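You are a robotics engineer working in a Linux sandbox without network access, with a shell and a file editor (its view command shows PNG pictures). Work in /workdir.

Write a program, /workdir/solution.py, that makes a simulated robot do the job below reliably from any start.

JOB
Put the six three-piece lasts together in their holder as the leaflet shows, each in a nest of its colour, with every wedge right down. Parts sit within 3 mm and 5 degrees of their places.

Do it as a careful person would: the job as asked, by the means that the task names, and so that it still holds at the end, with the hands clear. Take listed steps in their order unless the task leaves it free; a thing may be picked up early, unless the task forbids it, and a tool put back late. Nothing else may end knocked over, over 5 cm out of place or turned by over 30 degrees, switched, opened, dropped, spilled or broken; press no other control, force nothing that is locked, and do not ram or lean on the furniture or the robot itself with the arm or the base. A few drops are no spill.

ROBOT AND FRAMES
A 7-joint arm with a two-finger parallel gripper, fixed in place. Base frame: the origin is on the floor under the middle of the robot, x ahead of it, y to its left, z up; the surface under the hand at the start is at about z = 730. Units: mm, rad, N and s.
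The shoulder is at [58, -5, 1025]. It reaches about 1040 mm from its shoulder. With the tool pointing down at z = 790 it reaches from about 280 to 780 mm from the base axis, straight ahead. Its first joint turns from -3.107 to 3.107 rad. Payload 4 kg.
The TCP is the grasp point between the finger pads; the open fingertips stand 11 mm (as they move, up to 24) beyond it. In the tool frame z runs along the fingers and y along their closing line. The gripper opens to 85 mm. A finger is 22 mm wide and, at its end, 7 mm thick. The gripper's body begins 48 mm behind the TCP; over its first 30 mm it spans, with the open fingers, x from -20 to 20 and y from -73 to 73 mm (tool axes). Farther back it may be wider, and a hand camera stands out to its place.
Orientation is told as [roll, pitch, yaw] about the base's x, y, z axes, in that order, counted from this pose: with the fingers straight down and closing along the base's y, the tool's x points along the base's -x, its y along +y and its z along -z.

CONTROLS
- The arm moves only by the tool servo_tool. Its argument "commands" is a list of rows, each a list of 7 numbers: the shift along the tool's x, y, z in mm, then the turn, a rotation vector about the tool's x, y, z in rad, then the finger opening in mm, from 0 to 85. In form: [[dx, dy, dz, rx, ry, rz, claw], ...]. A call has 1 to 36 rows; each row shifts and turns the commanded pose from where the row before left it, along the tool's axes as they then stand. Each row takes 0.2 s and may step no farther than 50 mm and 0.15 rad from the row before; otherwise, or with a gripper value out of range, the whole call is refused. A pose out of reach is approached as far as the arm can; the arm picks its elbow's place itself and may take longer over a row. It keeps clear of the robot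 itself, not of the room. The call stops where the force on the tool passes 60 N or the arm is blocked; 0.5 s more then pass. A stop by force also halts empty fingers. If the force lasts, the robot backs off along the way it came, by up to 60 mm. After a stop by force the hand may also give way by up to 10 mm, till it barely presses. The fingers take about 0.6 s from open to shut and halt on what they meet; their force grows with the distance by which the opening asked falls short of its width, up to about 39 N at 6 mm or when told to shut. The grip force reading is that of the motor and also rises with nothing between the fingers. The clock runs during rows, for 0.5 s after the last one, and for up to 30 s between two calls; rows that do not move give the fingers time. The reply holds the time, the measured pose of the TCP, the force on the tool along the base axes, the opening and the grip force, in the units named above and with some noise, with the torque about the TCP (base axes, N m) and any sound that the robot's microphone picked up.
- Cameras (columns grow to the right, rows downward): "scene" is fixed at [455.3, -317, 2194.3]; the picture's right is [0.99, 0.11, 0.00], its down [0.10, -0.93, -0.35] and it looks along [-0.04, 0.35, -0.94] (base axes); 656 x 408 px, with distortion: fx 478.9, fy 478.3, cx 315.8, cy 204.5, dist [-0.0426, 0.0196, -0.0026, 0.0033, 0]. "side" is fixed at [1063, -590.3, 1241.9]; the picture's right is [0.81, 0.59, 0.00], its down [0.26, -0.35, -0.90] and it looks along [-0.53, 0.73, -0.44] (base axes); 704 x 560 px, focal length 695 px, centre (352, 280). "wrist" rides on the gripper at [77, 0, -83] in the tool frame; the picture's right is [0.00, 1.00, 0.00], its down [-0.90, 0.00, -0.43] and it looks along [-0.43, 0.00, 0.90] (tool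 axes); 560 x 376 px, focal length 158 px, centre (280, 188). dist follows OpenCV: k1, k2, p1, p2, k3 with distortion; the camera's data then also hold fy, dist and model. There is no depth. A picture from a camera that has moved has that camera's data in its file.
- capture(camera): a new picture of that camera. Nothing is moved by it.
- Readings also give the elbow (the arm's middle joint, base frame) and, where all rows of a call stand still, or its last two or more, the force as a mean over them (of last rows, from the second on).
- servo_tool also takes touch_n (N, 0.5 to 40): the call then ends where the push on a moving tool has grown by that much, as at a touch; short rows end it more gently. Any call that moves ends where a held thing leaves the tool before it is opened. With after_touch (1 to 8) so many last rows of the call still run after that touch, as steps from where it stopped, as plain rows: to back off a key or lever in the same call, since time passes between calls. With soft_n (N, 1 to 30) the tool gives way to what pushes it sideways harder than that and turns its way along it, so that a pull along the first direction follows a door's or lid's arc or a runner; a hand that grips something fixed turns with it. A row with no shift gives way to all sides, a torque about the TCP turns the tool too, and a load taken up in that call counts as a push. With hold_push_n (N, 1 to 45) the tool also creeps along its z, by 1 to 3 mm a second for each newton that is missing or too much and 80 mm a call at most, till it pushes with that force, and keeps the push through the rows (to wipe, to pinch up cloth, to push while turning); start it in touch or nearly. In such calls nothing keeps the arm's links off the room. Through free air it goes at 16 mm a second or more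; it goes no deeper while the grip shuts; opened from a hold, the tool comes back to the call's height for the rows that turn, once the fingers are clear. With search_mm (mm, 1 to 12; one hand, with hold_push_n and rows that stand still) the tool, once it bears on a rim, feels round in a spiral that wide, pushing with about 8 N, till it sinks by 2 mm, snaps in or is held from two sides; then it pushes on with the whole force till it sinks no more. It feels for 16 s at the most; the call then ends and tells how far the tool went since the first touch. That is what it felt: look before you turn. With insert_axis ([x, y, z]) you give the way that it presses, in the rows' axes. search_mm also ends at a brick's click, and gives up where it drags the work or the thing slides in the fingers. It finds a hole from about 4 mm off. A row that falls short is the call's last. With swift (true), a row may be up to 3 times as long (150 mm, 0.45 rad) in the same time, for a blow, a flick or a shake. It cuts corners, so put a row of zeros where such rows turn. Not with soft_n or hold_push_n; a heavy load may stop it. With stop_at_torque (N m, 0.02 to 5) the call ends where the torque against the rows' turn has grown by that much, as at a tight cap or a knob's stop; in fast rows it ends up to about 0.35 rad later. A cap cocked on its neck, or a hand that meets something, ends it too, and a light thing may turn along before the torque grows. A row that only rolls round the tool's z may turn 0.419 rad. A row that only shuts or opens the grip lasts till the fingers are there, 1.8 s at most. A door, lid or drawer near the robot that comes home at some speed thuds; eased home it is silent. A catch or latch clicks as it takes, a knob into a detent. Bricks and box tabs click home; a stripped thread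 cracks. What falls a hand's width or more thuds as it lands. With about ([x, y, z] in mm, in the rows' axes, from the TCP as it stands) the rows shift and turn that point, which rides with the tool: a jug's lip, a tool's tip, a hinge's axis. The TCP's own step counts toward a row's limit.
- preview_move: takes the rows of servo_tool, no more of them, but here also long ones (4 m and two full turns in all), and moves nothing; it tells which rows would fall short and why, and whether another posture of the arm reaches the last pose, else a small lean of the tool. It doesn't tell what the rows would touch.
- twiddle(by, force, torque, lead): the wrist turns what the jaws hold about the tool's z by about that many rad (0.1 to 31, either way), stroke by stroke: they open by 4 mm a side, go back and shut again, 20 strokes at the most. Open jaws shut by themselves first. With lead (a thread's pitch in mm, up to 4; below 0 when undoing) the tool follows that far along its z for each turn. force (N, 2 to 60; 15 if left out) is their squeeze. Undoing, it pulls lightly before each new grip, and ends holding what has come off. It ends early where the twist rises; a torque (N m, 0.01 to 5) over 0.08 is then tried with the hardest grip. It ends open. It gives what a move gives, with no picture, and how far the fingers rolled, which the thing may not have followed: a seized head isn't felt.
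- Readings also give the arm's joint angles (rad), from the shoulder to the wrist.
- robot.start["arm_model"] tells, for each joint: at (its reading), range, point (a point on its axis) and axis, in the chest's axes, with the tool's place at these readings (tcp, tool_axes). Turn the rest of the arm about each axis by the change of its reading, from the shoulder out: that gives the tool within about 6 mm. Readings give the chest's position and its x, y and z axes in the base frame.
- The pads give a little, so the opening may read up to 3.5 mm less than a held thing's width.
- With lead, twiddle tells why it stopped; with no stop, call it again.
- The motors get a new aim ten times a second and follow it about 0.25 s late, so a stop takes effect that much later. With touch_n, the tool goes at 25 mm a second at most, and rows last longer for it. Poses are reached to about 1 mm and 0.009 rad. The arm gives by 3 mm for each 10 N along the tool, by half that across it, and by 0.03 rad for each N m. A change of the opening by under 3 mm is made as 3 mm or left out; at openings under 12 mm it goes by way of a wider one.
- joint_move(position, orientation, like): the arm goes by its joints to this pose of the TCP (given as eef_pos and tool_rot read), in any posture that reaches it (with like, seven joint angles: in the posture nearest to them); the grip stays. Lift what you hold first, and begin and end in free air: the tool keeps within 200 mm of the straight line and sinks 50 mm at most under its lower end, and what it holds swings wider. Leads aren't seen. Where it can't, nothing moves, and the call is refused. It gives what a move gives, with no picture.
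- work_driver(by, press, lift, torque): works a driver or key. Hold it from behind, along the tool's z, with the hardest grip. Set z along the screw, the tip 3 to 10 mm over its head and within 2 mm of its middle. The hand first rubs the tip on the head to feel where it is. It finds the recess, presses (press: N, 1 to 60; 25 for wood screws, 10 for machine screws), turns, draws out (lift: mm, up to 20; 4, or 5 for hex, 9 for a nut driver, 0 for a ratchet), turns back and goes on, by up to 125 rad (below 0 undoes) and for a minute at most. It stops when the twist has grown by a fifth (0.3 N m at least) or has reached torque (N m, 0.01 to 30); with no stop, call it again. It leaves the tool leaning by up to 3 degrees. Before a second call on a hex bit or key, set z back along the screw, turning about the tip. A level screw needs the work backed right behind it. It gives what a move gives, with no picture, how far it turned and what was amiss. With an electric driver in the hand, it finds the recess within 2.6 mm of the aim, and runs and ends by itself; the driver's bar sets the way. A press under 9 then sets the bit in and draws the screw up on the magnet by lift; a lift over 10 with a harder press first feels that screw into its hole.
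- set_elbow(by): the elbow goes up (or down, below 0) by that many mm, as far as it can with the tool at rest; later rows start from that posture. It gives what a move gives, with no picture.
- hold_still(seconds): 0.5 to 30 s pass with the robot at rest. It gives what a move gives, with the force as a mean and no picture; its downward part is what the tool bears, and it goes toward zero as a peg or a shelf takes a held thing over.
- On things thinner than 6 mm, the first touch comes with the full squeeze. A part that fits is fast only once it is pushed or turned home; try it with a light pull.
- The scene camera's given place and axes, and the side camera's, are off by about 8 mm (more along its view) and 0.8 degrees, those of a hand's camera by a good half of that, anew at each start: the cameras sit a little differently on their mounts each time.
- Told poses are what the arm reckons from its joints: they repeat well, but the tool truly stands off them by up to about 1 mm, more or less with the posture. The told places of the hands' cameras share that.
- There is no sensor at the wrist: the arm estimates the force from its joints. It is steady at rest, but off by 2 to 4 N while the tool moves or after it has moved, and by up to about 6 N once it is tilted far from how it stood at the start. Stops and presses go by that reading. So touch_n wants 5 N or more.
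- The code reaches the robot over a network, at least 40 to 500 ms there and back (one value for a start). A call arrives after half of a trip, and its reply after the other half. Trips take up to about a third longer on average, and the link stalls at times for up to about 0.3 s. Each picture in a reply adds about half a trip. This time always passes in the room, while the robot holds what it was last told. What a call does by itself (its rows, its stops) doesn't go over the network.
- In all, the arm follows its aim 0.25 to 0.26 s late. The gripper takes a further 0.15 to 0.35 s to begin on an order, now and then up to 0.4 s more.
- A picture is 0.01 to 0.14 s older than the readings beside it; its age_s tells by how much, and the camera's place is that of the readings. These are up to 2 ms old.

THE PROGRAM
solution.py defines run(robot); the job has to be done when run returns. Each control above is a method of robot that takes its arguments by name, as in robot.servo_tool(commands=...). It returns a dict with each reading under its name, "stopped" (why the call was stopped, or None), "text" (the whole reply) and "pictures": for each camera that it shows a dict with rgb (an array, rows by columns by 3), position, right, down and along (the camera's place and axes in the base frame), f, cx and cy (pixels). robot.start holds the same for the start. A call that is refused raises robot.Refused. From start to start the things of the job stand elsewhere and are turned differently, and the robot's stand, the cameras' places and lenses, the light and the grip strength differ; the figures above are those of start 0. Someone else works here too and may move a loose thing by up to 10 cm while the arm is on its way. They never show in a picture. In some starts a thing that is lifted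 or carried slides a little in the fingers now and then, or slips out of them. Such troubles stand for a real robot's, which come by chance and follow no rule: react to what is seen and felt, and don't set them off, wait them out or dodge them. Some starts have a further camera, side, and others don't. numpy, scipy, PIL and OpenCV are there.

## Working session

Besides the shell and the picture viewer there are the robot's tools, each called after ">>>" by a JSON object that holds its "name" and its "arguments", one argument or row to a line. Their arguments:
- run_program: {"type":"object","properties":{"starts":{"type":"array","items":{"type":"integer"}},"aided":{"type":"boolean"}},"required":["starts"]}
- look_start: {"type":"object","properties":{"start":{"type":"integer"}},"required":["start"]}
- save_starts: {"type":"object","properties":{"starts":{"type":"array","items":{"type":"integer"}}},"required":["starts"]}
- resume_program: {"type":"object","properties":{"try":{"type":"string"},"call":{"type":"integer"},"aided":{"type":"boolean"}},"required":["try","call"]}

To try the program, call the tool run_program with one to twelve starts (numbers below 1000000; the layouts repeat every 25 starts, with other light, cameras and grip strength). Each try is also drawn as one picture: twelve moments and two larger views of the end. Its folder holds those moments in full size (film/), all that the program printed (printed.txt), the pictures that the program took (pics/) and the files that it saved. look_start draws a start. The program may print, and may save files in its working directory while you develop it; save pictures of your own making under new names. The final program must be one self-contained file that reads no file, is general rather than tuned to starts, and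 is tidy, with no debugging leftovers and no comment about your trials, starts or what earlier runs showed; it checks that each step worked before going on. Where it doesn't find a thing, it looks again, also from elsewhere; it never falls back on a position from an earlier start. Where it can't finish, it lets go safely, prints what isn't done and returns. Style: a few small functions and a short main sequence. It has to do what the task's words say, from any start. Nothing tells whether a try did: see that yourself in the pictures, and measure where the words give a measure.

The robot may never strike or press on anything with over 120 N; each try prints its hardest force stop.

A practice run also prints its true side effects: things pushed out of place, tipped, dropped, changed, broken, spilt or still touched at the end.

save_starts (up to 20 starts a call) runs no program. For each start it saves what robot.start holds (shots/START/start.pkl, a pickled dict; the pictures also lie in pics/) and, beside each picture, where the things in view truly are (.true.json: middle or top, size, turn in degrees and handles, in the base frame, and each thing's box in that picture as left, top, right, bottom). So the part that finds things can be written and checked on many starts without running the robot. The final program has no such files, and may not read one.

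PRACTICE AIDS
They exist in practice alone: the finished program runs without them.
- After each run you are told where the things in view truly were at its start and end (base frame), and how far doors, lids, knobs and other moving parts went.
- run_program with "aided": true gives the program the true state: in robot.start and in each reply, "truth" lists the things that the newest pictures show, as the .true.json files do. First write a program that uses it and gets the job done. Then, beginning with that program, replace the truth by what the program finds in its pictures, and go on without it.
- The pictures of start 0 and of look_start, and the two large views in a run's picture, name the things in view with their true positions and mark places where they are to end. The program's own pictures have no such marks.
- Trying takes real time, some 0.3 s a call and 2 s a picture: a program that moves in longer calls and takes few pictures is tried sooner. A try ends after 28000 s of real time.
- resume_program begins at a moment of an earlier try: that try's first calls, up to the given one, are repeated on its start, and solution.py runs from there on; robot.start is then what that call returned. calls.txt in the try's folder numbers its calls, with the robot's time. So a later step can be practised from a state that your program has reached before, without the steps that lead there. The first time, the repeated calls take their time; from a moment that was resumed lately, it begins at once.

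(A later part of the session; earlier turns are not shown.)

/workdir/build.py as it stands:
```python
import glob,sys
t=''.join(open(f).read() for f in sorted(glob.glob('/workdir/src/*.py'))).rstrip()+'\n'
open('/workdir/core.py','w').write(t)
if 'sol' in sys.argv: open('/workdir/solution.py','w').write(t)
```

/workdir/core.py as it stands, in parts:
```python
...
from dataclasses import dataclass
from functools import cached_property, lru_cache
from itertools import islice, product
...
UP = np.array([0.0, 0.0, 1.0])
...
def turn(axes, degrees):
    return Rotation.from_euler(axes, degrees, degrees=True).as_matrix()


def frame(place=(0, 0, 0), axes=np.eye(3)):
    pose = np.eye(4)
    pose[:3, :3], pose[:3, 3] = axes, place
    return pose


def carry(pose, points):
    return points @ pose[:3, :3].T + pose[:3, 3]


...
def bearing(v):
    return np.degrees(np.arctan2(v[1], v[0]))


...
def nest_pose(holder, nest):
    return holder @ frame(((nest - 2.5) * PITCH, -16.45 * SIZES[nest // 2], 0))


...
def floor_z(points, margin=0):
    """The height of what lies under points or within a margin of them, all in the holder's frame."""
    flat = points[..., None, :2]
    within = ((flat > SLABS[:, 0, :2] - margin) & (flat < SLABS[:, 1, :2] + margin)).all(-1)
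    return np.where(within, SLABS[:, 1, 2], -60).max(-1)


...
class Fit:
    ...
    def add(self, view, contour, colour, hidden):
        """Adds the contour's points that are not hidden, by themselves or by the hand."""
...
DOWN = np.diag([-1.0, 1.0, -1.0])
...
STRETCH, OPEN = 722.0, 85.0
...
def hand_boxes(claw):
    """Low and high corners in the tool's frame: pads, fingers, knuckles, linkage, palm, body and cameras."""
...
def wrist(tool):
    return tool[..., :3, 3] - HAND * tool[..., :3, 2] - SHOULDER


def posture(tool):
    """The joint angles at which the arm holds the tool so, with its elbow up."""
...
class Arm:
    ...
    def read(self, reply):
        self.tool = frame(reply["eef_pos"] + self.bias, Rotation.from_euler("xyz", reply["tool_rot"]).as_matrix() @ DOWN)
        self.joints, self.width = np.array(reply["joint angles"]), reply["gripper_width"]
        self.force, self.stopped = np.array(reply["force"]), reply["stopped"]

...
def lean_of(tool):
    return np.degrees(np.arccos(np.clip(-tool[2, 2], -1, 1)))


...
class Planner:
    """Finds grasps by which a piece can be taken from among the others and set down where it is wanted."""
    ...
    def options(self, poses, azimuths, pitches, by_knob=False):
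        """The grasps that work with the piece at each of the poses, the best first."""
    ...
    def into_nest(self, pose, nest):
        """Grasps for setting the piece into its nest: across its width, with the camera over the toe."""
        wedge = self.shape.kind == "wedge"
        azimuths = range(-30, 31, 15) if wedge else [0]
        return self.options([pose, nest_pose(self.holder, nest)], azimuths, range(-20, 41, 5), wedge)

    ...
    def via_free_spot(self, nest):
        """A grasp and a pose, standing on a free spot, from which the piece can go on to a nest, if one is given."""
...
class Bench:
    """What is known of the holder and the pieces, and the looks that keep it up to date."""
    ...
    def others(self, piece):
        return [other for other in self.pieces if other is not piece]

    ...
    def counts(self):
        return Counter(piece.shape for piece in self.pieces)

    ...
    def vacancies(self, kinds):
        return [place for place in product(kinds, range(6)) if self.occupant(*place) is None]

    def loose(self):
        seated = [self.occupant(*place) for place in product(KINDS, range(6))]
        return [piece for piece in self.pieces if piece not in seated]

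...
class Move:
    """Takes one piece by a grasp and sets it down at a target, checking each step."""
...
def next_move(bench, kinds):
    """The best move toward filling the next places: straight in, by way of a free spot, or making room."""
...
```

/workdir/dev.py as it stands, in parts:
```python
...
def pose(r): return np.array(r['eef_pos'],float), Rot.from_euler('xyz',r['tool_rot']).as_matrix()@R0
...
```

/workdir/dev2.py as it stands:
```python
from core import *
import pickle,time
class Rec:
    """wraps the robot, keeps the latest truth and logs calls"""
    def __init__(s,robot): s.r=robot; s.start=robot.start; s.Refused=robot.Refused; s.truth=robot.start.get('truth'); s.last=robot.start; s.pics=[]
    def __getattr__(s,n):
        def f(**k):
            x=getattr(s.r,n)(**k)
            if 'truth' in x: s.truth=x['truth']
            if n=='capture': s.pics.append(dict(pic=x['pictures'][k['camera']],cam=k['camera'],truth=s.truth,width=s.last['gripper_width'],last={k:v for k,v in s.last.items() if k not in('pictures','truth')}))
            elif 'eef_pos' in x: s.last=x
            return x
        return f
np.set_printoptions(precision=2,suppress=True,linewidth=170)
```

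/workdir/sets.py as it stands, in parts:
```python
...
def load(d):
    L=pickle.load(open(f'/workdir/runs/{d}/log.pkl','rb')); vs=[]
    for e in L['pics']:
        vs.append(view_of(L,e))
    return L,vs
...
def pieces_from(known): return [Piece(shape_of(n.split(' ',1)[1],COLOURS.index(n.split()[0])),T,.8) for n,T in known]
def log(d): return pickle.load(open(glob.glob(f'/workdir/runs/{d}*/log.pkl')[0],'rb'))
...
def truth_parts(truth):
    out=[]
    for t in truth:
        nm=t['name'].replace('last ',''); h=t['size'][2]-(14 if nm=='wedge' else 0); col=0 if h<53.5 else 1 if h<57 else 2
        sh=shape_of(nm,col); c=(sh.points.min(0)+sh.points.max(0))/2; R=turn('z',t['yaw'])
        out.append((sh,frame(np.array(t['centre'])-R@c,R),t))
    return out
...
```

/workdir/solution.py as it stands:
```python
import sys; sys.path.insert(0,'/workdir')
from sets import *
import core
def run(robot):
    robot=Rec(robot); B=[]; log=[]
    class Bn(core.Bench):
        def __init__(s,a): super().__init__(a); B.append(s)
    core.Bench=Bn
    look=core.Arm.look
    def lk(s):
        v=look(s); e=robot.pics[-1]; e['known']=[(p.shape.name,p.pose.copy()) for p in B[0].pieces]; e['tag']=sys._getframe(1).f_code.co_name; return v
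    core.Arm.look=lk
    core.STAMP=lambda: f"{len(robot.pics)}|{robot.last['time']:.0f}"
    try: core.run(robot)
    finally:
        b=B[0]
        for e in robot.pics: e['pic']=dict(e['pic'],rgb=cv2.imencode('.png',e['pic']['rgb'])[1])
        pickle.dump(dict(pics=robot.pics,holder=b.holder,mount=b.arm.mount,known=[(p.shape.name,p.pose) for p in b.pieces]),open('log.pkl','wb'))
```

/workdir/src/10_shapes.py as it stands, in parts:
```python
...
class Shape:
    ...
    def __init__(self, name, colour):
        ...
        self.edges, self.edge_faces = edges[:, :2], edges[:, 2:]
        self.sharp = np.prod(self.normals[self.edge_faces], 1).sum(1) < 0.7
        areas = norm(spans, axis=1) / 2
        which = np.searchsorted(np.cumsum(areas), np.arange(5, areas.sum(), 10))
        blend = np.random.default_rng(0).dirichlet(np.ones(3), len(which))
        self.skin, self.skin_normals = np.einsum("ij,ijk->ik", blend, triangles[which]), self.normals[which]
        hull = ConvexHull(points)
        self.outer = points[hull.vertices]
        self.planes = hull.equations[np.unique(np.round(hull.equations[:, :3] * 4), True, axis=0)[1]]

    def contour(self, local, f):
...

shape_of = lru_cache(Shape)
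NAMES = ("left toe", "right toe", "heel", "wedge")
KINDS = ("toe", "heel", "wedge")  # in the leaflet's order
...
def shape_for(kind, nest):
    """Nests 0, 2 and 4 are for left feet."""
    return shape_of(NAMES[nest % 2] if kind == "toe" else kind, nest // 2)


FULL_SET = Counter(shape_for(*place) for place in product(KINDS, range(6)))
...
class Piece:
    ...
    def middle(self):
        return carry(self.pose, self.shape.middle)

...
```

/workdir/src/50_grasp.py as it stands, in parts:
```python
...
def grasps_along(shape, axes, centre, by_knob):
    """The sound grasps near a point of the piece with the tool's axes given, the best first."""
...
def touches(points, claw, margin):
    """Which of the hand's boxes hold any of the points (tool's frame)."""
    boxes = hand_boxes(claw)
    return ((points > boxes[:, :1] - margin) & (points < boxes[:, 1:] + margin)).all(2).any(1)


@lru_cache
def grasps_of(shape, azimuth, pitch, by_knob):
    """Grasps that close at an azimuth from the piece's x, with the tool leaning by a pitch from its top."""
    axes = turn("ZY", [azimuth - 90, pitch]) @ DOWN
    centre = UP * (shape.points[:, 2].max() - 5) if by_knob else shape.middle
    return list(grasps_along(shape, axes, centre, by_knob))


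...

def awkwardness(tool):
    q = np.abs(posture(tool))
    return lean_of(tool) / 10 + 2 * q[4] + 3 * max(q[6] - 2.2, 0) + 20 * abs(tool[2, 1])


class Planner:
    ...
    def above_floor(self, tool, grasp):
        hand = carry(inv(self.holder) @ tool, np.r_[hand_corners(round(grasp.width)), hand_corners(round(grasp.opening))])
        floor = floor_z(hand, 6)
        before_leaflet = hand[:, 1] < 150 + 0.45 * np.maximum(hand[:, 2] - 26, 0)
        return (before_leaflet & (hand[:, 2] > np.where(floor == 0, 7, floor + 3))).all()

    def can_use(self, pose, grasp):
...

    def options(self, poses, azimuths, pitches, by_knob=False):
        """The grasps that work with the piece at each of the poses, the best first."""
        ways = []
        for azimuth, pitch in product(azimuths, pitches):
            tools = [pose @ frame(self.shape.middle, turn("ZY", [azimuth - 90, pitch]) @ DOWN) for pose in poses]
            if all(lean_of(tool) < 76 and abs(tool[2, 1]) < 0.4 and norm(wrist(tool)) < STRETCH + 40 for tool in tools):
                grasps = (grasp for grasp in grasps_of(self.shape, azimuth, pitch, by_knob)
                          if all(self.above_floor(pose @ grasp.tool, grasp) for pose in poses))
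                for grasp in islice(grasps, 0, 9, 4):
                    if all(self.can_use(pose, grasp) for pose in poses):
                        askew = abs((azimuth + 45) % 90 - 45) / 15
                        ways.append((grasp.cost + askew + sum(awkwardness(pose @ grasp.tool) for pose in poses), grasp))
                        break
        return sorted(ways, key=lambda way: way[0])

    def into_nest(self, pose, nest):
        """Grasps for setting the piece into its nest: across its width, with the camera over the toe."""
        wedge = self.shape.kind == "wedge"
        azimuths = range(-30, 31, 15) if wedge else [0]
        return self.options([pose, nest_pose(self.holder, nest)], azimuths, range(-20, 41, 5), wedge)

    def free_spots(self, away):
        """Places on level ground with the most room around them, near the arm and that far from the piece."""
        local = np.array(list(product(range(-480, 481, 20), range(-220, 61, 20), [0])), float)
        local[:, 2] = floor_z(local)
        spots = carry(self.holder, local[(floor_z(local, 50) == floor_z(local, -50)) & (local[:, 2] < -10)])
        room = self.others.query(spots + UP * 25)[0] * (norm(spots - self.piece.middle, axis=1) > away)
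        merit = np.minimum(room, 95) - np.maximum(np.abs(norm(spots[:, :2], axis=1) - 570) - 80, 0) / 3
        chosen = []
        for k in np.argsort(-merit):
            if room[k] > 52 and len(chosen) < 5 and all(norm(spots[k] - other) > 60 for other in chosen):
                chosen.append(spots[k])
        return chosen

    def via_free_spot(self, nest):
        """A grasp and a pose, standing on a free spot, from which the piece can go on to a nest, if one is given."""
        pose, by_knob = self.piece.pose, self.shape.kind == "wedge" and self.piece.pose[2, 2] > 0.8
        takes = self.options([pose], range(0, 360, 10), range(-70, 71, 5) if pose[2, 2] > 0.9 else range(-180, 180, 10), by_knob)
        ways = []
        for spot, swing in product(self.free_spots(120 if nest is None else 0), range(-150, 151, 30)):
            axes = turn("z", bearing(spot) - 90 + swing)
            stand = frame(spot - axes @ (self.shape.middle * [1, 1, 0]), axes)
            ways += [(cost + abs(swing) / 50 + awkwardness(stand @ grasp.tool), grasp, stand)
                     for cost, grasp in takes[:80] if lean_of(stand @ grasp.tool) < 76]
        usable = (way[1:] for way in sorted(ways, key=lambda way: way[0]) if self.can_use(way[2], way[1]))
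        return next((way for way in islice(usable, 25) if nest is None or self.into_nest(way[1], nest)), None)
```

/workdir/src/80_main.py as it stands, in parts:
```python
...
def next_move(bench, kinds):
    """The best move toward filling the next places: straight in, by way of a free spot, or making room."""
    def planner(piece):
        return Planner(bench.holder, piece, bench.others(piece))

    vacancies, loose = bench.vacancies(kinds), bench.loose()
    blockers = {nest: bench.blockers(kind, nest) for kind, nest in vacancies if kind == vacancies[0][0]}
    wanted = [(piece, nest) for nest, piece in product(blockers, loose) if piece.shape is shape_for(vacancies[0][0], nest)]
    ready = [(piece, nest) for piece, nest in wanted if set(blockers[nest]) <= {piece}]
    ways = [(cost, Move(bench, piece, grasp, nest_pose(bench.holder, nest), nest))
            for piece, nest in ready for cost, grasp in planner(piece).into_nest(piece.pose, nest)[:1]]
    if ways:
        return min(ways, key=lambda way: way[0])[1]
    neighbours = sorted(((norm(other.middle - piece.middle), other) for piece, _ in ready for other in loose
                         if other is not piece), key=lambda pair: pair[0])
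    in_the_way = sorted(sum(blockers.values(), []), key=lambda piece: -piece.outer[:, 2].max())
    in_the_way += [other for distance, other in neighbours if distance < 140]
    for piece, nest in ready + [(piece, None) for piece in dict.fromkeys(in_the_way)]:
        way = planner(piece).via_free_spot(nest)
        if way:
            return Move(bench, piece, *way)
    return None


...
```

>>> {"name": "run_program", "arguments": {
  "starts": [10,5],
  "aided": true
}}

```text
start 10: the program ran to its end; ended at 755 s after 531 calls; force stops 0; side effects: none; picture: runs/011_start10/film.png
truly, at the start (base frame, mm): left last toe middle [44.0, 529.0, 756.0], turned 134.0 degrees; last heel middle [835.0, -54.0, 756.0], turned 130.0 degrees; last wedge middle [495.0, 184.0, 772.0], turned -45.0 degrees; right last toe middle [793.0, -146.0, 756.0], turned -73.0 degrees; last heel middle [165.0, 491.0, 765.0], turned 1.0 degrees; last wedge middle [304.0, 345.0, 772.0], turned 19.0 degrees; left last toe middle [916.0, 12.0, 758.0], turned 139.0 degrees; last heel middle [221.0, 387.0, 767.0], turned 177.0 degrees; last wedge middle [368.0, 219.0, 774.0], turned -50.0 degrees; right last toe middle [247.0, 658.0, 767.0], turned 75.0 degrees; last heel middle [738.0, -196.0, 748.0], turned 54.0 degrees; last wedge middle [517.0, 111.0, 774.0], turned -45.0 degrees; left last toe middle [620.0, -35.0, 769.0], turned 113.0 degrees; last heel middle [201.0, 581.0, 769.0], turned 47.0 degrees; last wedge middle [424.0, 163.0, 776.0], turned -41.0 degrees; right last toe middle [265.0, 525.0, 769.0], turned -158.0 degrees
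truly, at the end (base frame, mm): left last toe middle [421.0, 508.0, 781.0], turned -45.0 degrees; last heel middle [432.0, 403.0, 781.0], turned -46.0 degrees; last wedge middle [495.0, 184.0, 772.0], turned -45.0 degrees; right last toe middle [478.0, 449.0, 781.0], turned -44.0 degrees; last heel middle [373.0, 462.0, 781.0], turned -46.0 degrees; last wedge middle [304.0, 345.0, 772.0], turned 19.0 degrees; left last toe middle [539.0, 391.0, 783.0], turned -45.0 degrees; last heel middle [547.0, 283.0, 783.0], turned -45.0 degrees; last wedge middle [368.0, 219.0, 774.0], turned -50.0 degrees; right last toe middle [596.0, 334.0, 783.0], turned -45.0 degrees; last heel middle [738.0, -196.0, 748.0], turned 54.0 degrees; last wedge middle [517.0, 111.0, 774.0], turned -45.0 degrees; left last toe middle [658.0, 275.0, 785.0], turned -46.0 degrees; last heel middle [604.0, 223.0, 785.0], turned -45.0 degrees; last wedge middle [424.0, 163.0, 776.0], turned -41.0 degrees; right last toe middle [716.0, 217.0, 785.0], turned -46.0 degrees
Stopped, as a piece cannot be found or taken. Not done: yellow heel in nest 3, green wedge in nest 1, green wedge in nest 2, yellow wedge in nest 3, yellow wedge in nest 4, blue wedge in nest 5, blue wedge in nest 6.

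start 5: the program ran to its end; ended at 1003 s after 554 calls; force stops 0; side effects: none; picture: runs/011_start5/film.png
truly, at the start (base frame, mm): left last toe middle [344.0, 629.0, 765.0], turned 22.0 degrees; last heel middle [745.0, -87.0, 765.0], turned -94.0 degrees; last wedge middle [576.0, 124.0, 772.0], turned -158.0 degrees; right last toe middle [893.0, 67.0, 765.0], turned 1.0 degrees; last heel middle [191.0, 561.0, 747.0], turned -141.0 degrees; last wedge middle [407.0, 272.0, 772.0], turned -46.0 degrees; left last toe middle [947.0, -52.0, 764.0], turned -4.0 degrees; last heel middle [355.0, 197.0, 767.0], turned -49.0 degrees; last wedge middle [438.0, 148.0, 774.0], turned -50.0 degrees; right last toe middle [284.0, 439.0, 767.0], turned 42.0 degrees; last heel middle [571.0, -35.0, 767.0], turned -96.0 degrees; last wedge middle [588.0, 57.0, 774.0], turned 148.0 degrees; left last toe middle [827.0, -23.0, 769.0], turned 56.0 degrees; last heel middle [234.0, 595.0, 750.0], turned -140.0 degrees; last wedge middle [467.0, 55.0, 776.0], turned 72.0 degrees; right last toe middle [432.0, 532.0, 769.0], turned -42.0 degrees
truly, at the end (base frame, mm): left last toe middle [490.0, 438.0, 781.0], turned -45.0 degrees; last heel middle [502.0, 331.0, 781.0], turned -45.0 degrees; last wedge middle [576.0, 124.0, 772.0], turned -158.0 degrees; right last toe middle [549.0, 380.0, 781.0], turned -44.0 degrees; last heel middle [191.0, 561.0, 747.0], turned -141.0 degrees; last wedge middle [407.0, 272.0, 772.0], turned -46.0 degrees; left last toe middle [610.0, 320.0, 783.0], turned -45.0 degrees; last heel middle [559.0, 272.0, 783.0], turned -44.0 degrees; last wedge middle [438.0, 148.0, 774.0], turned -50.0 degrees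; right last toe middle [666.0, 262.0, 783.0], turned -45.0 degrees; last heel middle [617.0, 212.0, 783.0], turned -45.0 degrees; last wedge middle [588.0, 57.0, 774.0], turned 148.0 degrees; left last toe middle [729.0, 205.0, 785.0], turned -45.0 degrees; last heel middle [234.0, 595.0, 750.0], turned -140.0 degrees; last wedge middle [467.0, 55.0, 776.0], turned 72.0 degrees; right last toe middle [787.0, 147.0, 785.0], turned -45.0 degrees
Stopped, as a piece cannot be found or taken. Not done: green heel in nest 1, blue heel in nest 5, green wedge in nest 1, green wedge in nest 2, yellow wedge in nest 3, yellow wedge in nest 4, blue wedge in nest 5, blue wedge in nest 6.
```

```bash
cd /workdir; export OMP_NUM_THREADS=1 OPENBLAS_NUM_THREADS=1; grep -E "review|lost|new|stop" runs/011_start*/notes.txt | cut -c1-260; cat > /tmp/a.py <<'E'
import sys; sys.path.insert(0,'/workdir')
from sets import *
for d in ('011_start10','011_start5'):
    L=log(d); b=Bench(None); b.holder=L['holder']; b.pieces=pieces_from(L['known']); b.fillings.update(product(KINDS,range(6)))
    for p in b.loose():
        if p.shape.kind!='heel': continue
        print(p.shape.name,p.middle,carry(inv(b.holder),p.middle),'axes (radial frame)\n',turn('z',-bearing(p.middle))@p.pose[:3,:3])
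        pl=Planner(b.holder,p,b.others(p)); t=time.time()
        takes=pl.options([p.pose],range(0,360,10),range(-180,180,10)); print(len(takes),time.time()-t)
        ups=[lean_of(g.tool) for c,g in takes]
        print('lean when standing',np.sort(ups)[:12].round(),'rank',np.argsort(ups)[:12])
        for k in np.argsort(ups)[:4]:
            c,g=takes[k]; print(' cost %.1f lean now %.0f'%(c,lean_of(p.pose@g.tool)),g.tool[:3,1],g.tool[:3,2],g.width)
        print(pl.via_free_spot(None) is not None, [len(pl.into_nest(frame((500,100,739),turn('z',-90)),n)) for n in (2*p.shape.colour,2*p.shape.colour+1)])
E
python3 /tmp/a.py
```

```text
runs/011_start10/notes.txt:39|129 low [0.7 0.4 -0.2] 0.41 stopped in row 9: the force on the tool changed by as much a [0.2 -0.3 1.9]
runs/011_start10/notes.txt:44|156 low [-0.2 1.1 1.4] 0.31 stopped in row 9: the force on the tool changed by as much a [0.2 0.6 0.3]
runs/011_start10/notes.txt:59|240 low [0.7 -0.2 -1.0] 0.64 stopped in row 9: the force on the tool changed by as much a [0.2 0.2 1.2]
runs/011_start10/notes.txt:64|279 low [0.5 1.1 2.0] 0.09 stopped in row 9: the force on the tool changed by as much a [0.0 -2.1 -1.6]
runs/011_start10/notes.txt:69|305 low [0.3 0.7 1.4] 0.29 stopped in row 9: the force on the tool changed by as much a [1.1 0.4 0.0]
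runs/011_start10/notes.txt:80|326 review ((0.75 0.38) (0.73 0.15) (0.81 0.27) (0.77 0.34) (0.78 0.25) (0.83 0.31))
runs/011_start10/notes.txt:99|422 low [0.1 -0.2 1.7] 0.15 stopped in row 9: the force on the tool changed by as much a [-1.6 1.2 -0.1]
runs/011_start10/notes.txt:104|449 low [0.3 0.2 0.1] 0.32 stopped in row 9: the force on the tool changed by as much a [0.2 0.8 1.2]
runs/011_start5/notes.txt:39|133 lost green heel 0.44 [187.8 556.6 749.3]
runs/011_start5/notes.txt:39|133 new 16 ((green left toe 0.51 [342.6 623.6 757.0] 1.00) (green heel 0.55 [188.8 555.2 749.8] -0.18))
runs/011_start5/notes.txt:43|152 new 17 ((green heel 0.62 [745.0 -85.7 762.7] 1.00))
runs/011_start5/notes.txt:47|184 low [0.8 0.1 1.4] 0.15 stopped in row 9: the force on the tool changed by as much a [0.0 0.5 -1.8]
runs/011_start5/notes.txt:52|212 low [-0.4 0.7 1.6] 0.31 stopped in row 9: the force on the tool changed by as much a [-0.3 1.0 0.0]
runs/011_start5/notes.txt:62|280 low [-0.5 0.3 -0.0] 0.27 stopped in row 9: the force on the tool changed by as much a [0.2 -1.3 3.1]
runs/011_start5/notes.txt:72|348 low [-0.4 0.3 0.8] 0.21 stopped in row 9: the force on the tool changed by as much a [1.9 0.5 3.5]
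runs/011_start5/notes.txt:77|376 low [0.5 0.5 1.9] 0.27 stopped in row 9: the force on the tool changed by as much a [1.1 0.4 0.3]
runs/011_start5/notes.txt:98|480 review ((0.70 0.32) (0.73 0.37) (0.81 0.19) (0.77 0.33) (0.83 0.32) (0.85 0.21))
runs/011_start5/notes.txt:107|537 low [0.4 0.6 0.7] 0.11 stopped in row 9: the force on the tool changed by as much a [0.4 0.5 0.7]
runs/011_start5/notes.txt:117|592 low [-0.2 0.2 1.1] 0.24 stopped in row 9: the force on the tool changed by as much a [2.5 0.1 -0.1]
runs/011_start5/notes.txt:176|798 low [-0.7 0.2 1.7] 0.27 stopped in row 9: the force on the tool changed by as much a [-0.1 1.6 1.0]
runs/011_start5/notes.txt:208|901 new 17 ((green heel 0.67 [189.0 556.9 749.3] -0.05))
yellow heel [ 736.36 -195.46  750.87] [ 512.44 -246.77   -4.74] axes (radial frame)
 [[ 0.35  0.3   0.89]
 [ 0.93  0.03 -0.38]
 [-0.14  0.95 -0.27]]
38 4.118526935577393
lean when standing [100. 100. 100. 110. 110. 110. 110. 110. 110. 110. 120. 120.] rank [25 19 27  1 16  6 23  3 29  0 24 17]
 cost 13.4 lean now 13 [0.94 0.34 0.  ] [ 0.34 -0.93  0.17] 43.83367397420406
 cost 11.4 lean now 13 [-0.94 -0.34  0.  ] [ 0.34 -0.93  0.17] 43.83367397420407
 cost 13.6 lean now 22 [-0.87 -0.5   0.  ] [ 0.49 -0.85  0.17] 45.20018485458924
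 cost 5.4 lean now 9 [-1.  0.  0.] [-0.   -0.94  0.34] 40.46012155931551
False [7, 7]
blue heel [234.43 593.97 752.03] [-496.79  -40.95   -3.62] axes (radial frame)
 [[-0.07  0.98  0.21]
 [ 0.03 -0.2   0.98]
 [ 1.    0.08 -0.02]]
30 4.696876287460327
lean when standing [ 70.  70.  80.  80.  80.  80.  90.  90. 100. 100. 110. 110.] rank [10 11  0  1  6  7 17 16  5  4 12 13]
 cost 11.7 lean now 22 [-0.17  0.98  0.  ] [-0.93 -0.16 -0.34] 44.29776226924298
 cost 11.7 lean now 22 [ 0.17 -0.98  0.  ] [-0.93 -0.16 -0.34] 44.29776226924298
 cost 8.9 lean now 12 [0. 1. 0.] [-0.98  0.   -0.17] 43.97777235270751
 cost 8.9 lean now 12 [-0. -1.  0.] [-0.98  0.   -0.17] 43.97777235270752
False [0, 0]
green heel [187.95 555.94 748.54] [-503.07 -100.67   -7.11] axes (radial frame)
 [[-0.25 -0.71  0.66]
 [ 0.16  0.64  0.75]
 [-0.96  0.29 -0.04]]
10 4.522733211517334
lean when standing [ 80.  90.  90.  90. 100. 100. 100. 100. 130. 130.] rank [8 0 6 1 7 5 9 3 4 2]
 cost 30.0 lean now 26 [-0.64 -0.77 -0.  ] [ 0.75 -0.63 -0.17] 42.20116537967134
 cost 16.4 lean now 13 [-0.5  -0.87  0.  ] [ 0.87 -0.5  -0.  ] 44.127955717814245
 cost 26.5 lean now 23 [-0.64 -0.77  0.  ] [ 0.77 -0.64 -0.  ] 42.29715379022214
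 cost 18.1 lean now 13 [0.5  0.87 0.  ] [ 0.87 -0.5  -0.  ] 44.127955717814245
False [0, 0]
```

```bash
cd /workdir && export OMP_NUM_THREADS=1 OPENBLAS_NUM_THREADS=1; python3 - <<'E'
p='src/10_shapes.py'; s=open(p).read()
s=s.replace('''        self.planes = hull.equations[np.unique(np.round(hull.equations[:, :3] * 4), True, axis=0)[1]]
''','''        facets = points[hull.simplices]
        planes = hull.equations[np.argsort(-norm(np.cross(facets[:, 1] - facets[:, 0], facets[:, 2] - facets[:, 0]), axis=1))]
        self.planes = planes[np.unique(np.round(planes[:, :3] * 5), True, axis=0)[1]]  # of the hull's main facets

    def resting(self, down):
        """The pose in which it lies on the origin with its steadiest facet near a direction of its own."""
        facing = self.planes[self.planes[:, :3] @ down > 0.8]
        *normal, offset = facing[(facing @ np.r_[self.middle, 1]).argmax()]
        axes = Rotation.align_vectors([-UP], [normal])[0].as_matrix()
        return frame(-axes @ self.middle * [1, 1, 0] - UP * offset, axes)
''')
open(p,'w').write(s)
p='src/50_grasp.py'; s=open(p).read()
s=s[:s.index('    def via_free_spot(')]+'''    def placings(self, takes, down, away):
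        """Poses on free spots with a side of the piece down, each with the best grasp among the takes."""
        ways, used, rest = [], set(), self.shape.resting(down)
        for key in product(map(tuple, self.free_spots(away)), range(-180, 180, 30)):
            spot, swing = key
            pose = frame(spot, turn("z", bearing(spot) - 90 + swing)) @ rest
            ways += [(cost + abs(swing) / 50 * rest[2, 2] + awkwardness(pose @ grasp.tool), key, grasp, pose)
                     for cost, grasp in takes[:60] if handy(pose @ grasp.tool)]
        for _, key, grasp, pose in sorted(ways, key=lambda way: way[0]):
            if key not in used and self.can_use(pose, grasp):
                used.add(key)
                yield grasp, pose

    def onto_feet(self, pose, nest, away):
        by_knob = self.shape.kind == "wedge" and pose[2, 2] > 0.8
        takes = self.options([pose], range(0, 360, 10), range(-65, 66, 5), by_knob)
        return next((way for way in self.placings(takes, -UP, away) if nest is None or self.into_nest(way[1], nest)), None)

    def via_free_spot(self, nest):
        """A grasp, and a pose on a free spot from which the piece can go on to a nest; with no nest, one out of
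        the way. A piece that cannot be stood up from where it lies is first laid down better."""
        pose, away = self.piece.pose, 120 if nest is None else 0
        way = self.onto_feet(pose, nest, away)
        if way or pose[2, 2] > 0.8:
            return way
        takes = self.options([pose], range(0, 360, 10), range(-180, 180, 10))
        sides = [-pose[2, :3], (1, 0, 0), (-1, 0, 0), (0, 1, 0), (0, -1, 0)]
        return next((way for down in sides for way in islice(self.placings(takes, down, away), 12)
                     if nest is None or self.onto_feet(way[1], nest, 0)), None)
'''
s=s.replace('''def awkwardness(tool):''','''def handy(tool):
    """Whether the tool leans no more than it may, with its pads nearly upright and its wrist not far out of reach."""
    return lean_of(tool) < 67 and abs(tool[2, 1]) < 0.4 and norm(wrist(tool)) < STRETCH + 40


def awkwardness(tool):''')
s=s.replace('''            tools = [pose @ frame(self.shape.middle, turn("ZY", [azimuth - 90, pitch]) @ DOWN) for pose in poses]
            if all(lean_of(tool) < 76 and abs(tool[2, 1]) < 0.4 and norm(wrist(tool)) < STRETCH + 40 for tool in tools):
''','''            if all(handy(pose @ frame(self.shape.middle, grasp_axes(azimuth, pitch))) for pose in poses):
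''')
s=s.replace('''@lru_cache
def grasps_of(shape, azimuth, pitch, by_knob):
    """Grasps that close at an azimuth from the piece's x, with the tool leaning by a pitch from its top."""
    axes = turn("ZY", [azimuth - 90, pitch]) @ DOWN
    centre = UP * (shape.points[:, 2].max() - 5) if by_knob else shape.middle
    return list(grasps_along(shape, axes, centre, by_knob))
''','''@cache
def grasp_axes(azimuth, pitch):
    """The tool's axes when it closes at an azimuth from the piece's x and leans by a pitch from its top."""
    return turn("ZY", [azimuth - 90, pitch]) @ DOWN


@cache
def grasps_of(shape, azimuth, pitch, by_knob):
    centre = UP * (shape.points[:, 2].max() - 5) if by_knob else shape.middle
    return list(grasps_along(shape, grasp_axes(azimuth, pitch), centre, by_knob))
''')
open(p,'w').write(s)
E
sed -i 's/@lru_cache/@cache/; s/lru_cache(Shape)/cache(Shape)/; s/from functools import cached_property, lru_cache/from functools import cache, cached_property/' src/*.py; python3 build.py
cat > t_plan.py <<'E'
from sets import *
import sys,json
def bench_of(d):
    b=Bench(None); b.holder=log(d)['holder']; b.pieces=pieces_from(log(d)['known']); b.fillings.update(product(KINDS,range(6))); return b
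def bench_truth(s):
    T={}
    for f in glob.glob(f'/workdir/shots/{s}/pics/*.true.json'):
        j=json.load(open(f)); j=j if isinstance(j,list) else j.get('things',j)
        for t in j: T[tuple(np.round(t['centre']))]=t
    b=Bench(None); H=pickle.load(open('/workdir/rough.pkl','rb'))[s,'wrist'][1].copy(); H[2,3]=755; b.holder=H
    b.pieces=[Piece(sh,P,.8) for sh,P,t in truth_parts([t for t in T.values() if t['tilt']<30])]
    return b
def play(b,verbose=True):
    n=parks=0; leans=[]; t0=time.time()
    for sh,c in (FULL_SET-b.counts()).items():
        for k,nest in [pl for pl in product(KINDS,range(6)) if shape_for(*pl) is sh][:c]: b.pieces.append(Piece(sh,nest_pose(b.holder,nest))) if k!='wedge' else None
    for n in range(60):
        if not b.vacancies(KINDS): break
        t=time.time(); m=next_move(b,KINDS)
        if m is None: break
        a,z=m.piece.pose@m.grasp.tool,m.target@m.grasp.tool; parks+=m.nest is None; leans.append(max(lean_of(a),lean_of(z)))
        if verbose: print(f'{m.piece.shape.name:17s} r{norm(m.piece.middle[:2]):.0f} up{m.piece.pose[2,2]:.2f}>{m.target[2,2]:.2f} nest {m.nest} lean {lean_of(a):.0f}>{lean_of(z):.0f} w{m.grasp.width:.0f} c{m.grasp.cost:.1f} q7 {posture(a)[6]:.1f}>{posture(z)[6]:.1f} {time.time()-t:.1f}s')
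        m.piece.pose=m.target
    return n,parks,round(max(leans,default=0)),b.vacancies(KINDS),[p.shape.name for p in b.loose()],round(time.time()-t0)
if __name__=='__main__':
    for d in sys.argv[1:]:
        print(d,play(bench_of(d)) if d[0]=='0' and len(d)>1 else play(bench_truth(int(d)),False),flush=True)
E
(python3 t_plan.py $(seq 0 24) > /tmp/o1 2>&1 &); python3 t_plan.py 011_start10 011_start5; sleep 100; cat /tmp/o1
```

```text
yellow heel       r762 up-0.27>-0.13 nest None lean 22>12 w45 c1.5 q7 -0.2>1.1 6.1s
yellow heel       r617 up-0.13>1.00 nest None lean 48>50 w46 c1.1 q7 -2.3>0.6 0.5s
yellow heel       r502 up1.00>1.00 nest 2 lean 0>0 w40 c1.3 q7 0.4>0.1 0.2s
blue wedge        r470 up1.00>1.00 nest 5 lean 0>0 w14 c0.2 q7 0.1>0.5 13.9s
green wedge       r460 up1.00>1.00 nest 0 lean 1>0 w14 c0.4 q7 1.0>-0.2 9.9s
blue wedge        r455 up1.00>1.00 nest 4 lean 1>0 w14 c0.2 q7 0.4>0.4 6.8s
green wedge       r529 up1.00>1.00 nest 1 lean 1>0 w14 c0.4 q7 0.4>-0.0 5.9s
yellow wedge      r529 up1.00>1.00 nest 3 lean 0>0 w14 c0.9 q7 0.6>0.2 4.7s
yellow wedge      r428 up1.00>1.00 nest 2 lean 0>0 w14 c0.9 q7 0.1>0.1 1.1s
011_start10 (9, 2, 50, [], [], 49)
green heel        r587 up-0.04>-0.04 nest None lean 15>20 w43 c13.3 q7 0.5>-1.9 7.5s
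green heel        r506 up-0.04>1.00 nest None lean 47>45 w36 c6.6 q7 -0.4>-2.2 0.7s
green heel        r642 up1.00>1.00 nest 0 lean 0>0 w38 c1.4 q7 -0.1>-0.0 0.1s
blue heel         r639 up-0.02>1.00 nest None lean 51>40 w44 c3.4 q7 0.8>2.2 2.9s
blue heel         r642 up1.00>1.00 nest 4 lean 0>0 w43 c1.3 q7 -0.1>0.5 0.1s
green wedge       r587 up1.00>1.00 nest 1 lean 0>0 w14 c0.4 q7 -1.4>0.1 14.4s
blue wedge        r470 up1.00>1.00 nest 4 lean 1>0 w14 c0.2 q7 -0.5>0.5 10.7s
green wedge       r488 up1.00>1.00 nest 0 lean 1>0 w14 c0.4 q7 0.1>-0.0 7.7s
yellow wedge      r589 up1.00>1.00 nest 3 lean 0>0 w14 c0.9 q7 0.9>0.4 6.6s
yellow wedge      r462 up1.00>1.00 nest 2 lean 1>0 w14 c0.9 q7 0.3>0.3 2.3s
blue wedge        r513 up1.00>1.00 nest 5 lean 6>5 w14 c0.4 q7 0.7>0.7 1.0s
011_start5 (11, 3, 51, [], [], 54)
0 (19, 3, 30, [('wedge', 5)], [], 90)
1 (19, 3, 20, [('wedge', 5)], [], 88)
```

```bash
cd /workdir && export OMP_NUM_THREADS=1 OPENBLAS_NUM_THREADS=1; pkill -f t_plan.py; python3 - <<'E'
p='src/50_grasp.py'; s=open(p).read()
old=s[s.index('    def options('):s.index('    def free_spots(')]
s=s.replace(old,'''    def options(self, poses, azimuths, pitches, by_knob=False):
        """The grasps that work with the piece at each of the poses, with their costs, the best first."""
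        ways, used = [], set()
        for key in product(azimuths, pitches):
            tools = [pose @ frame(self.shape.middle, grasp_axes(*key)) for pose in poses]
            if all(map(handy, tools)):
                cost = abs((key[0] + 45) % 90 - 45) / 15 + sum(map(awkwardness, tools))
                grasps = (grasp for grasp in grasps_of(self.shape, *key, by_knob)
                          if all(self.above_floor(pose @ grasp.tool, grasp) for pose in poses))
                ways += [(cost + grasp.cost, key, grasp) for grasp in islice(grasps, 0, 9, 4)]
        for cost, key, grasp in sorted(ways, key=lambda way: way[0]):
            if key not in used and all(self.can_use(pose, grasp) for pose in poses):
                used.add(key)
                yield cost, grasp

    def into_nest(self, pose, nest):
        """The cost and the grasp for setting the piece into its nest: across its width, the camera over the toe."""
        wedge = self.shape.kind == "wedge"
        azimuths = range(-30, 31, 15) if wedge else [0]
        return next(self.options([pose, nest_pose(self.holder, nest)], azimuths, range(-20, 41, 5), wedge), None)

''')
s=s.replace("takes = self.options([pose], range(0, 360, 10), range(-65, 66, 5), by_knob)","takes = list(islice(self.options([pose], range(0, 360, 10), range(-65, 66, 5), by_knob), 60))")
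s=s.replace("takes = self.options([pose], range(0, 360, 10), range(-180, 180, 10))","takes = list(islice(self.options([pose], range(0, 360, 10), range(-180, 180, 10)), 60))")
s=s.replace("in takes[:60] if","in takes if")
s=s.replace('''    boxes = hand_boxes(claw)
    return ((points''','''    boxes = hand_boxes(claw)
    points = points[(np.abs(points[:, 0] - 22) < 82) & (np.abs(points[:, 1]) < 80) & (points[:, 2] < 30)]
    return ((points''')
open(p,'w').write(s)
p='src/80_main.py'; s=open(p).read()
s=s.replace('''    ways = [(cost, Move(bench, piece, grasp, nest_pose(bench.holder, nest), nest))
            for piece, nest in ready for cost, grasp in planner(piece).into_nest(piece.pose, nest)[:1]]
    if ways:
        return min(ways, key=lambda way: way[0])[1]
''','''    ways = [(*way, piece, nest) for piece, nest in ready if (way := planner(piece).into_nest(piece.pose, nest))]
    if ways:
        _, grasp, piece, nest = min(ways, key=lambda way: way[0])
        return Move(bench, piece, grasp, nest_pose(bench.holder, nest), nest)
''')
open(p,'w').write(s)
E
python3 build.py; (python3 t_plan.py $(seq 0 12) > /tmp/o1 2>&1 &); timeout 550 python3 t_plan.py $(seq 13 24) > /tmp/o2 2>&1; sleep 20; cat /tmp/o1 /tmp/o2
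```

```text
0 (19, 3, 30, [('wedge', 5)], [], 53)
1 (19, 3, 20, [('wedge', 5)], [], 52)
2 (17, 1, 30, [('wedge', 5)], [], 11)
3 (19, 3, 40, [('wedge', 4)], [], 16)
4 (21, 5, 40, [('wedge', 5)], [], 36)
5 (17, 3, 35, [('wedge', 5)], [], 7)
6 (18, 2, 45, [('wedge', 5)], [], 18)
7 (16, 0, 15, [('wedge', 5)], [], 3)
8 (20, 4, 55, [('wedge', 5)], [], 18)
9 (17, 1, 40, [('wedge', 4)], [], 6)
10 (16, 1, 30, [('wedge', 5)], [], 4)
11 (18, 2, 30, [('wedge', 5)], [], 6)
12 (17, 1, 35, [('wedge', 5)], [], 3)
13 (19, 3, 25, [('wedge', 5)], [], 46)
14 (19, 3, 35, [('wedge', 5)], [], 56)
15 (18, 2, 40, [('wedge', 5)], [], 10)
16 (19, 3, 35, [('wedge', 5)], [], 17)
17 (18, 2, 30, [('wedge', 5)], [], 6)
18 (21, 5, 40, [('wedge', 5)], [], 56)
19 (20, 4, 35, [('wedge', 5)], [], 13)
20 (18, 2, 30, [('wedge', 4)], [], 5)
21 (20, 4, 35, [('wedge', 5)], [], 14)
22 (18, 2, 20, [('wedge', 5)], [], 6)
23 (18, 3, 45, [('wedge', 5)], [], 5)
24 (18, 2, 45, [('wedge', 5)], [], 4)
```

```bash
cd /workdir && export OMP_NUM_THREADS=1 OPENBLAS_NUM_THREADS=1; cat > t_drop.py <<'E'
from t_plan import *
rng=np.random.default_rng(int(sys.argv[1]))
DOWNS={'toe':[(1,0,0),(-1,0,0),(0,-1,0),(0,.6,.8)],'heel':[(1,0,0),(-1,0,0),(0,1,0),(0,-1,0),(0,0,1)],'wedge':[(1,0,0),(0,1,0)]}
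for it in range(int(sys.argv[2])):
    s=rng.integers(25); b=bench_truth(s); kind=KINDS[it%3]
    for k in KINDS[:it%3]:
        for n in range(6):
            p=next((p for p in b.loose() if p.shape is shape_for(k,n)),None)
            if p: p.pose=nest_pose(b.holder,n)
            else: b.pieces.append(Piece(shape_for(k,n),nest_pose(b.holder,n)))
    p=rng.choice([p for p in b.loose() if p.shape.kind==kind]); nest=[n for n in range(6) if shape_for(kind,n) is p.shape][0]
    down=DOWNS[kind][rng.integers(len(DOWNS[kind]))]
    for _ in range(200):
        l=np.array([rng.uniform(-420,420),rng.uniform(-240,-100) if kind=='wedge' else rng.uniform(-240,70),0]); l[2]=floor_z(l)
        P=frame(carry(b.holder,l),turn('z',rng.uniform(0,360)))@p.shape.resting(np.array(down,float)); p.pose=P
        if floor_z(l,40)==floor_z(l,-40) and l[2]<0 and norm(P[:2,3])<850 and Planner(b.holder,p,b.others(p)).others.query(p.outer)[0].min()>3: break
    out=f'{s} {p.shape.name} {down} up{p.pose[2,2]:.2f} r{norm(p.middle[:2]):.0f}:'; t=time.time(); ok=False
    for step in range(4):
        pl=Planner(b.holder,p,[q for q in b.others(p)])
        if pl.into_nest(p.pose,nest): ok=True; break
        w=pl.via_free_spot(nest)
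        if not w:
            near=[q for q in b.loose() if q is not p and norm(q.middle-p.middle)<140]
            if not near: break
            out+=f' clear{len(near)}'; b.pieces=[q for q in b.pieces if q not in near]; continue
        out+=f' {lean_of(p.pose@w[0].tool):.0f}>{lean_of(w[1]@w[0].tool):.0f} w{w[0].width:.0f} c{w[0].cost:.0f} up{w[1][2,2]:.1f};'; p.pose=w[1]
    print('ok  ' if ok else 'FAIL',out,f'{time.time()-t:.0f}s',flush=True)
E
(timeout 1500 python3 t_drop.py 0 60 > /tmp/o3 2>&1 &)
```

```text
(no output)
```

>>> {"name": "run_program", "arguments": {
  "starts": [10,5],
  "aided": true
}}

```text
start 10: the program ran to its end; ended at 1819 s after 1158 calls; force stops 0; side effects: none; picture: runs/012_start10/film.png
truly, at the start (base frame, mm): left last toe middle [44.0, 529.0, 756.0], turned 134.0 degrees; last heel middle [835.0, -54.0, 756.0], turned 130.0 degrees; last wedge middle [495.0, 184.0, 772.0], turned -45.0 degrees; right last toe middle [793.0, -146.0, 756.0], turned -73.0 degrees; last heel middle [165.0, 491.0, 765.0], turned 1.0 degrees; last wedge middle [304.0, 345.0, 772.0], turned 19.0 degrees; left last toe middle [916.0, 12.0, 758.0], turned 139.0 degrees; last heel middle [221.0, 387.0, 767.0], turned 177.0 degrees; last wedge middle [368.0, 219.0, 774.0], turned -50.0 degrees; right last toe middle [247.0, 658.0, 767.0], turned 75.0 degrees; last heel middle [738.0, -196.0, 748.0], turned 54.0 degrees; last wedge middle [517.0, 111.0, 774.0], turned -45.0 degrees; left last toe middle [620.0, -35.0, 769.0], turned 113.0 degrees; last heel middle [201.0, 581.0, 769.0], turned 47.0 degrees; last wedge middle [424.0, 163.0, 776.0], turned -41.0 degrees; right last toe middle [265.0, 525.0, 769.0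], turned -158.0 degrees
truly, at the end (base frame, mm): left last toe middle [421.0, 509.0, 781.0], turned -45.0 degrees; last heel middle [431.0, 403.0, 781.0], turned -46.0 degrees; last wedge middle [501.0, 182.0, 772.0], turned -47.0 degrees; right last toe middle [477.0, 449.0, 781.0], turned -44.0 degrees; last heel middle [325.0, 328.0, 765.0], turned 22.0 degrees; last wedge middle [316.0, 352.0, 778.0], turned 22.0 degrees; left last toe middle [539.0, 392.0, 783.0], turned -45.0 degrees; last heel middle [548.0, 283.0, 783.0], turned -45.0 degrees; last wedge middle [368.0, 219.0, 774.0], turned -50.0 degrees; right last toe middle [596.0, 334.0, 783.0], turned -45.0 degrees; last heel middle [489.0, 342.0, 783.0], turned -45.0 degrees; last wedge middle [517.0, 111.0, 774.0], turned -45.0 degrees; left last toe middle [658.0, 275.0, 785.0], turned -46.0 degrees; last heel middle [604.0, 222.0, 785.0], turned -45.0 degrees; last wedge middle [682.0, 185.0, 802.0], turned -44.0 degrees; right last toe middle [714.0, 218.0, 785.0], turned -45.0 degrees
The yellow heel was not moved as planned: it is not seen where it was set down.
The blue wedge was not moved as planned: it did not slide right down.
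The blue wedge was not moved as planned: something is in its way.
The blue wedge was not moved as planned: it did not slide right down.
The blue wedge was not moved as planned: things are not where they were.
The green wedge was not moved as planned: it did not slide right down.
The green heel was not moved as planned: it sits askew in the fingers.
The green heel was not moved as planned: things are not where they were.
The green heel was not moved as planned: it sits askew in the fingers.
The green heel was not moved as planned: things are not where they were.
The green heel was not moved as planned: it sits askew in the fingers.
The green heel was not moved as planned: it sits askew in the fingers.
The green heel was not moved as planned: it sits askew in the fingers.
The green heel was not moved as planned: it sits askew in the fingers.
The green heel was not moved as planned: it sits askew in the fingers.
The green heel was not moved as planned: it sits askew in the fingers.
The green heel was not moved as planned: it sits askew in the fingers.
The green heel was not moved as planned: it sits askew in the fingers.
The green heel was not moved as planned: it sits askew in the fingers.
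The green heel was not moved as planned: it sits askew in the fingers.
The green heel was not moved as planned: it sits askew in the fingers.
The green heel was not moved as planned: it sits askew in the fingers.
The green heel was not moved as planned: it sits askew in the fingers.
The green heel was not moved as planned: it sits askew in the fingers.
The green heel was not moved as planned: it sits askew in the fingers.
The green heel was not moved as planned: it sits askew in the fingers.
The green heel was not moved as planned: it sits askew in the fingers.
Stopped, as too many moves have failed. Not done: green heel in nest 1, green wedge in nest 1, green wedge in nest 2, yellow wedge in nest 3, yellow wedge in nest 4, blue wedge in nest 5, blue wedge in nest 6.

start 5: the program ran to its end; ended at 690 s after 415 calls; force stops 0; side effects: none; picture: runs/012_start5/film.png
truly, at the start (base frame, mm): left last toe middle [344.0, 629.0, 765.0], turned 22.0 degrees; last heel middle [745.0, -87.0, 765.0], turned -94.0 degrees; last wedge middle [576.0, 124.0, 772.0], turned -158.0 degrees; right last toe middle [893.0, 67.0, 765.0], turned 1.0 degrees; last heel middle [191.0, 561.0, 747.0], turned -141.0 degrees; last wedge middle [407.0, 272.0, 772.0], turned -46.0 degrees; left last toe middle [947.0, -52.0, 764.0], turned -4.0 degrees; last heel middle [355.0, 197.0, 767.0], turned -49.0 degrees; last wedge middle [438.0, 148.0, 774.0], turned -50.0 degrees; right last toe middle [284.0, 439.0, 767.0], turned 42.0 degrees; last heel middle [571.0, -35.0, 767.0], turned -96.0 degrees; last wedge middle [588.0, 57.0, 774.0], turned 148.0 degrees; left last toe middle [827.0, -23.0, 769.0], turned 56.0 degrees; last heel middle [234.0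, 595.0, 750.0], turned -140.0 degrees; last wedge middle [467.0, 55.0, 776.0], turned 72.0 degrees; right last toe middle [432.0, 532.0, 769.0], turned -42.0 degrees
truly, at the end (base frame, mm): left last toe middle [491.0, 436.0, 781.0], turned -45.0 degrees; last heel middle [745.0, -87.0, 765.0], turned -94.0 degrees; last wedge middle [576.0, 124.0, 772.0], turned -158.0 degrees; right last toe middle [549.0, 379.0, 781.0], turned -44.0 degrees; last heel middle [191.0, 561.0, 747.0], turned -141.0 degrees; last wedge middle [407.0, 272.0, 772.0], turned -46.0 degrees; left last toe middle [608.0, 321.0, 783.0], turned -44.0 degrees; last heel middle [355.0, 197.0, 767.0], turned -49.0 degrees; last wedge middle [438.0, 148.0, 774.0], turned -50.0 degrees; right last toe middle [667.0, 263.0, 783.0], turned -45.0 degrees; last heel middle [571.0, -35.0, 767.0], turned -96.0 degrees; last wedge middle [588.0, 57.0, 774.0], turned 148.0 degrees; left last toe middle [827.0, -23.0, 769.0], turned 56.0 degrees; last heel middle [234.0, 595.0, 750.0], turned -140.0 degrees; last wedge middle [467.0, 55.0, 776.0], turned 72.0 degrees; right last toe middle [786.0, 148.0, 785.0], turned -44.0 degrees
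The yellow left toe was not moved as planned: the way to it was blocked.
The yellow left toe was not moved as planned: the way to it was blocked.
The yellow left toe was not moved as planned: the way to it was blocked.
The yellow left toe was not moved as planned: the way to it was blocked.
The yellow left toe was not moved as planned: the way to it was blocked.
The green left toe was not moved as planned: things are not where they were.
The blue left toe was not moved as planned: the way to it was blocked.
The blue left toe was not moved as planned: the way to it was blocked.
The blue left toe was not moved as planned: the way to it was blocked.
The blue left toe was not moved as planned: the way to it was blocked.
The blue left toe was not moved as planned: the way to it was blocked.
The blue left toe was not moved as planned: the way to it was blocked.
The blue left toe was not moved as planned: the way to it was blocked.
The blue left toe was not moved as planned: the way to it was blocked.
The blue left toe was not moved as planned: the way to it was blocked.
The blue left toe was not moved as planned: the way to it was blocked.
The blue left toe was not moved as planned: the way to it was blocked.
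The blue left toe was not moved as planned: the way to it was blocked.
The blue left toe was not moved as planned: the way to it was blocked.
The blue left toe was not moved as planned: the way to it was blocked.
The blue left toe was not moved as planned: the way to it was blocked.
The blue left toe was not moved as planned: the way to it was blocked.
Stopped, as too many moves have failed. Not done: blue left toe in nest 5, green heel in nest 1, green heel in nest 2, yellow heel in nest 3, yellow heel in nest 4, blue heel in nest 5, blue heel in nest 6, green wedge in nest 1, green wedge in nest 2, yellow wedge in nest 3, yellow wedge in nest 4, blue wedge in nest 5, blue wedge in nest 6.
```

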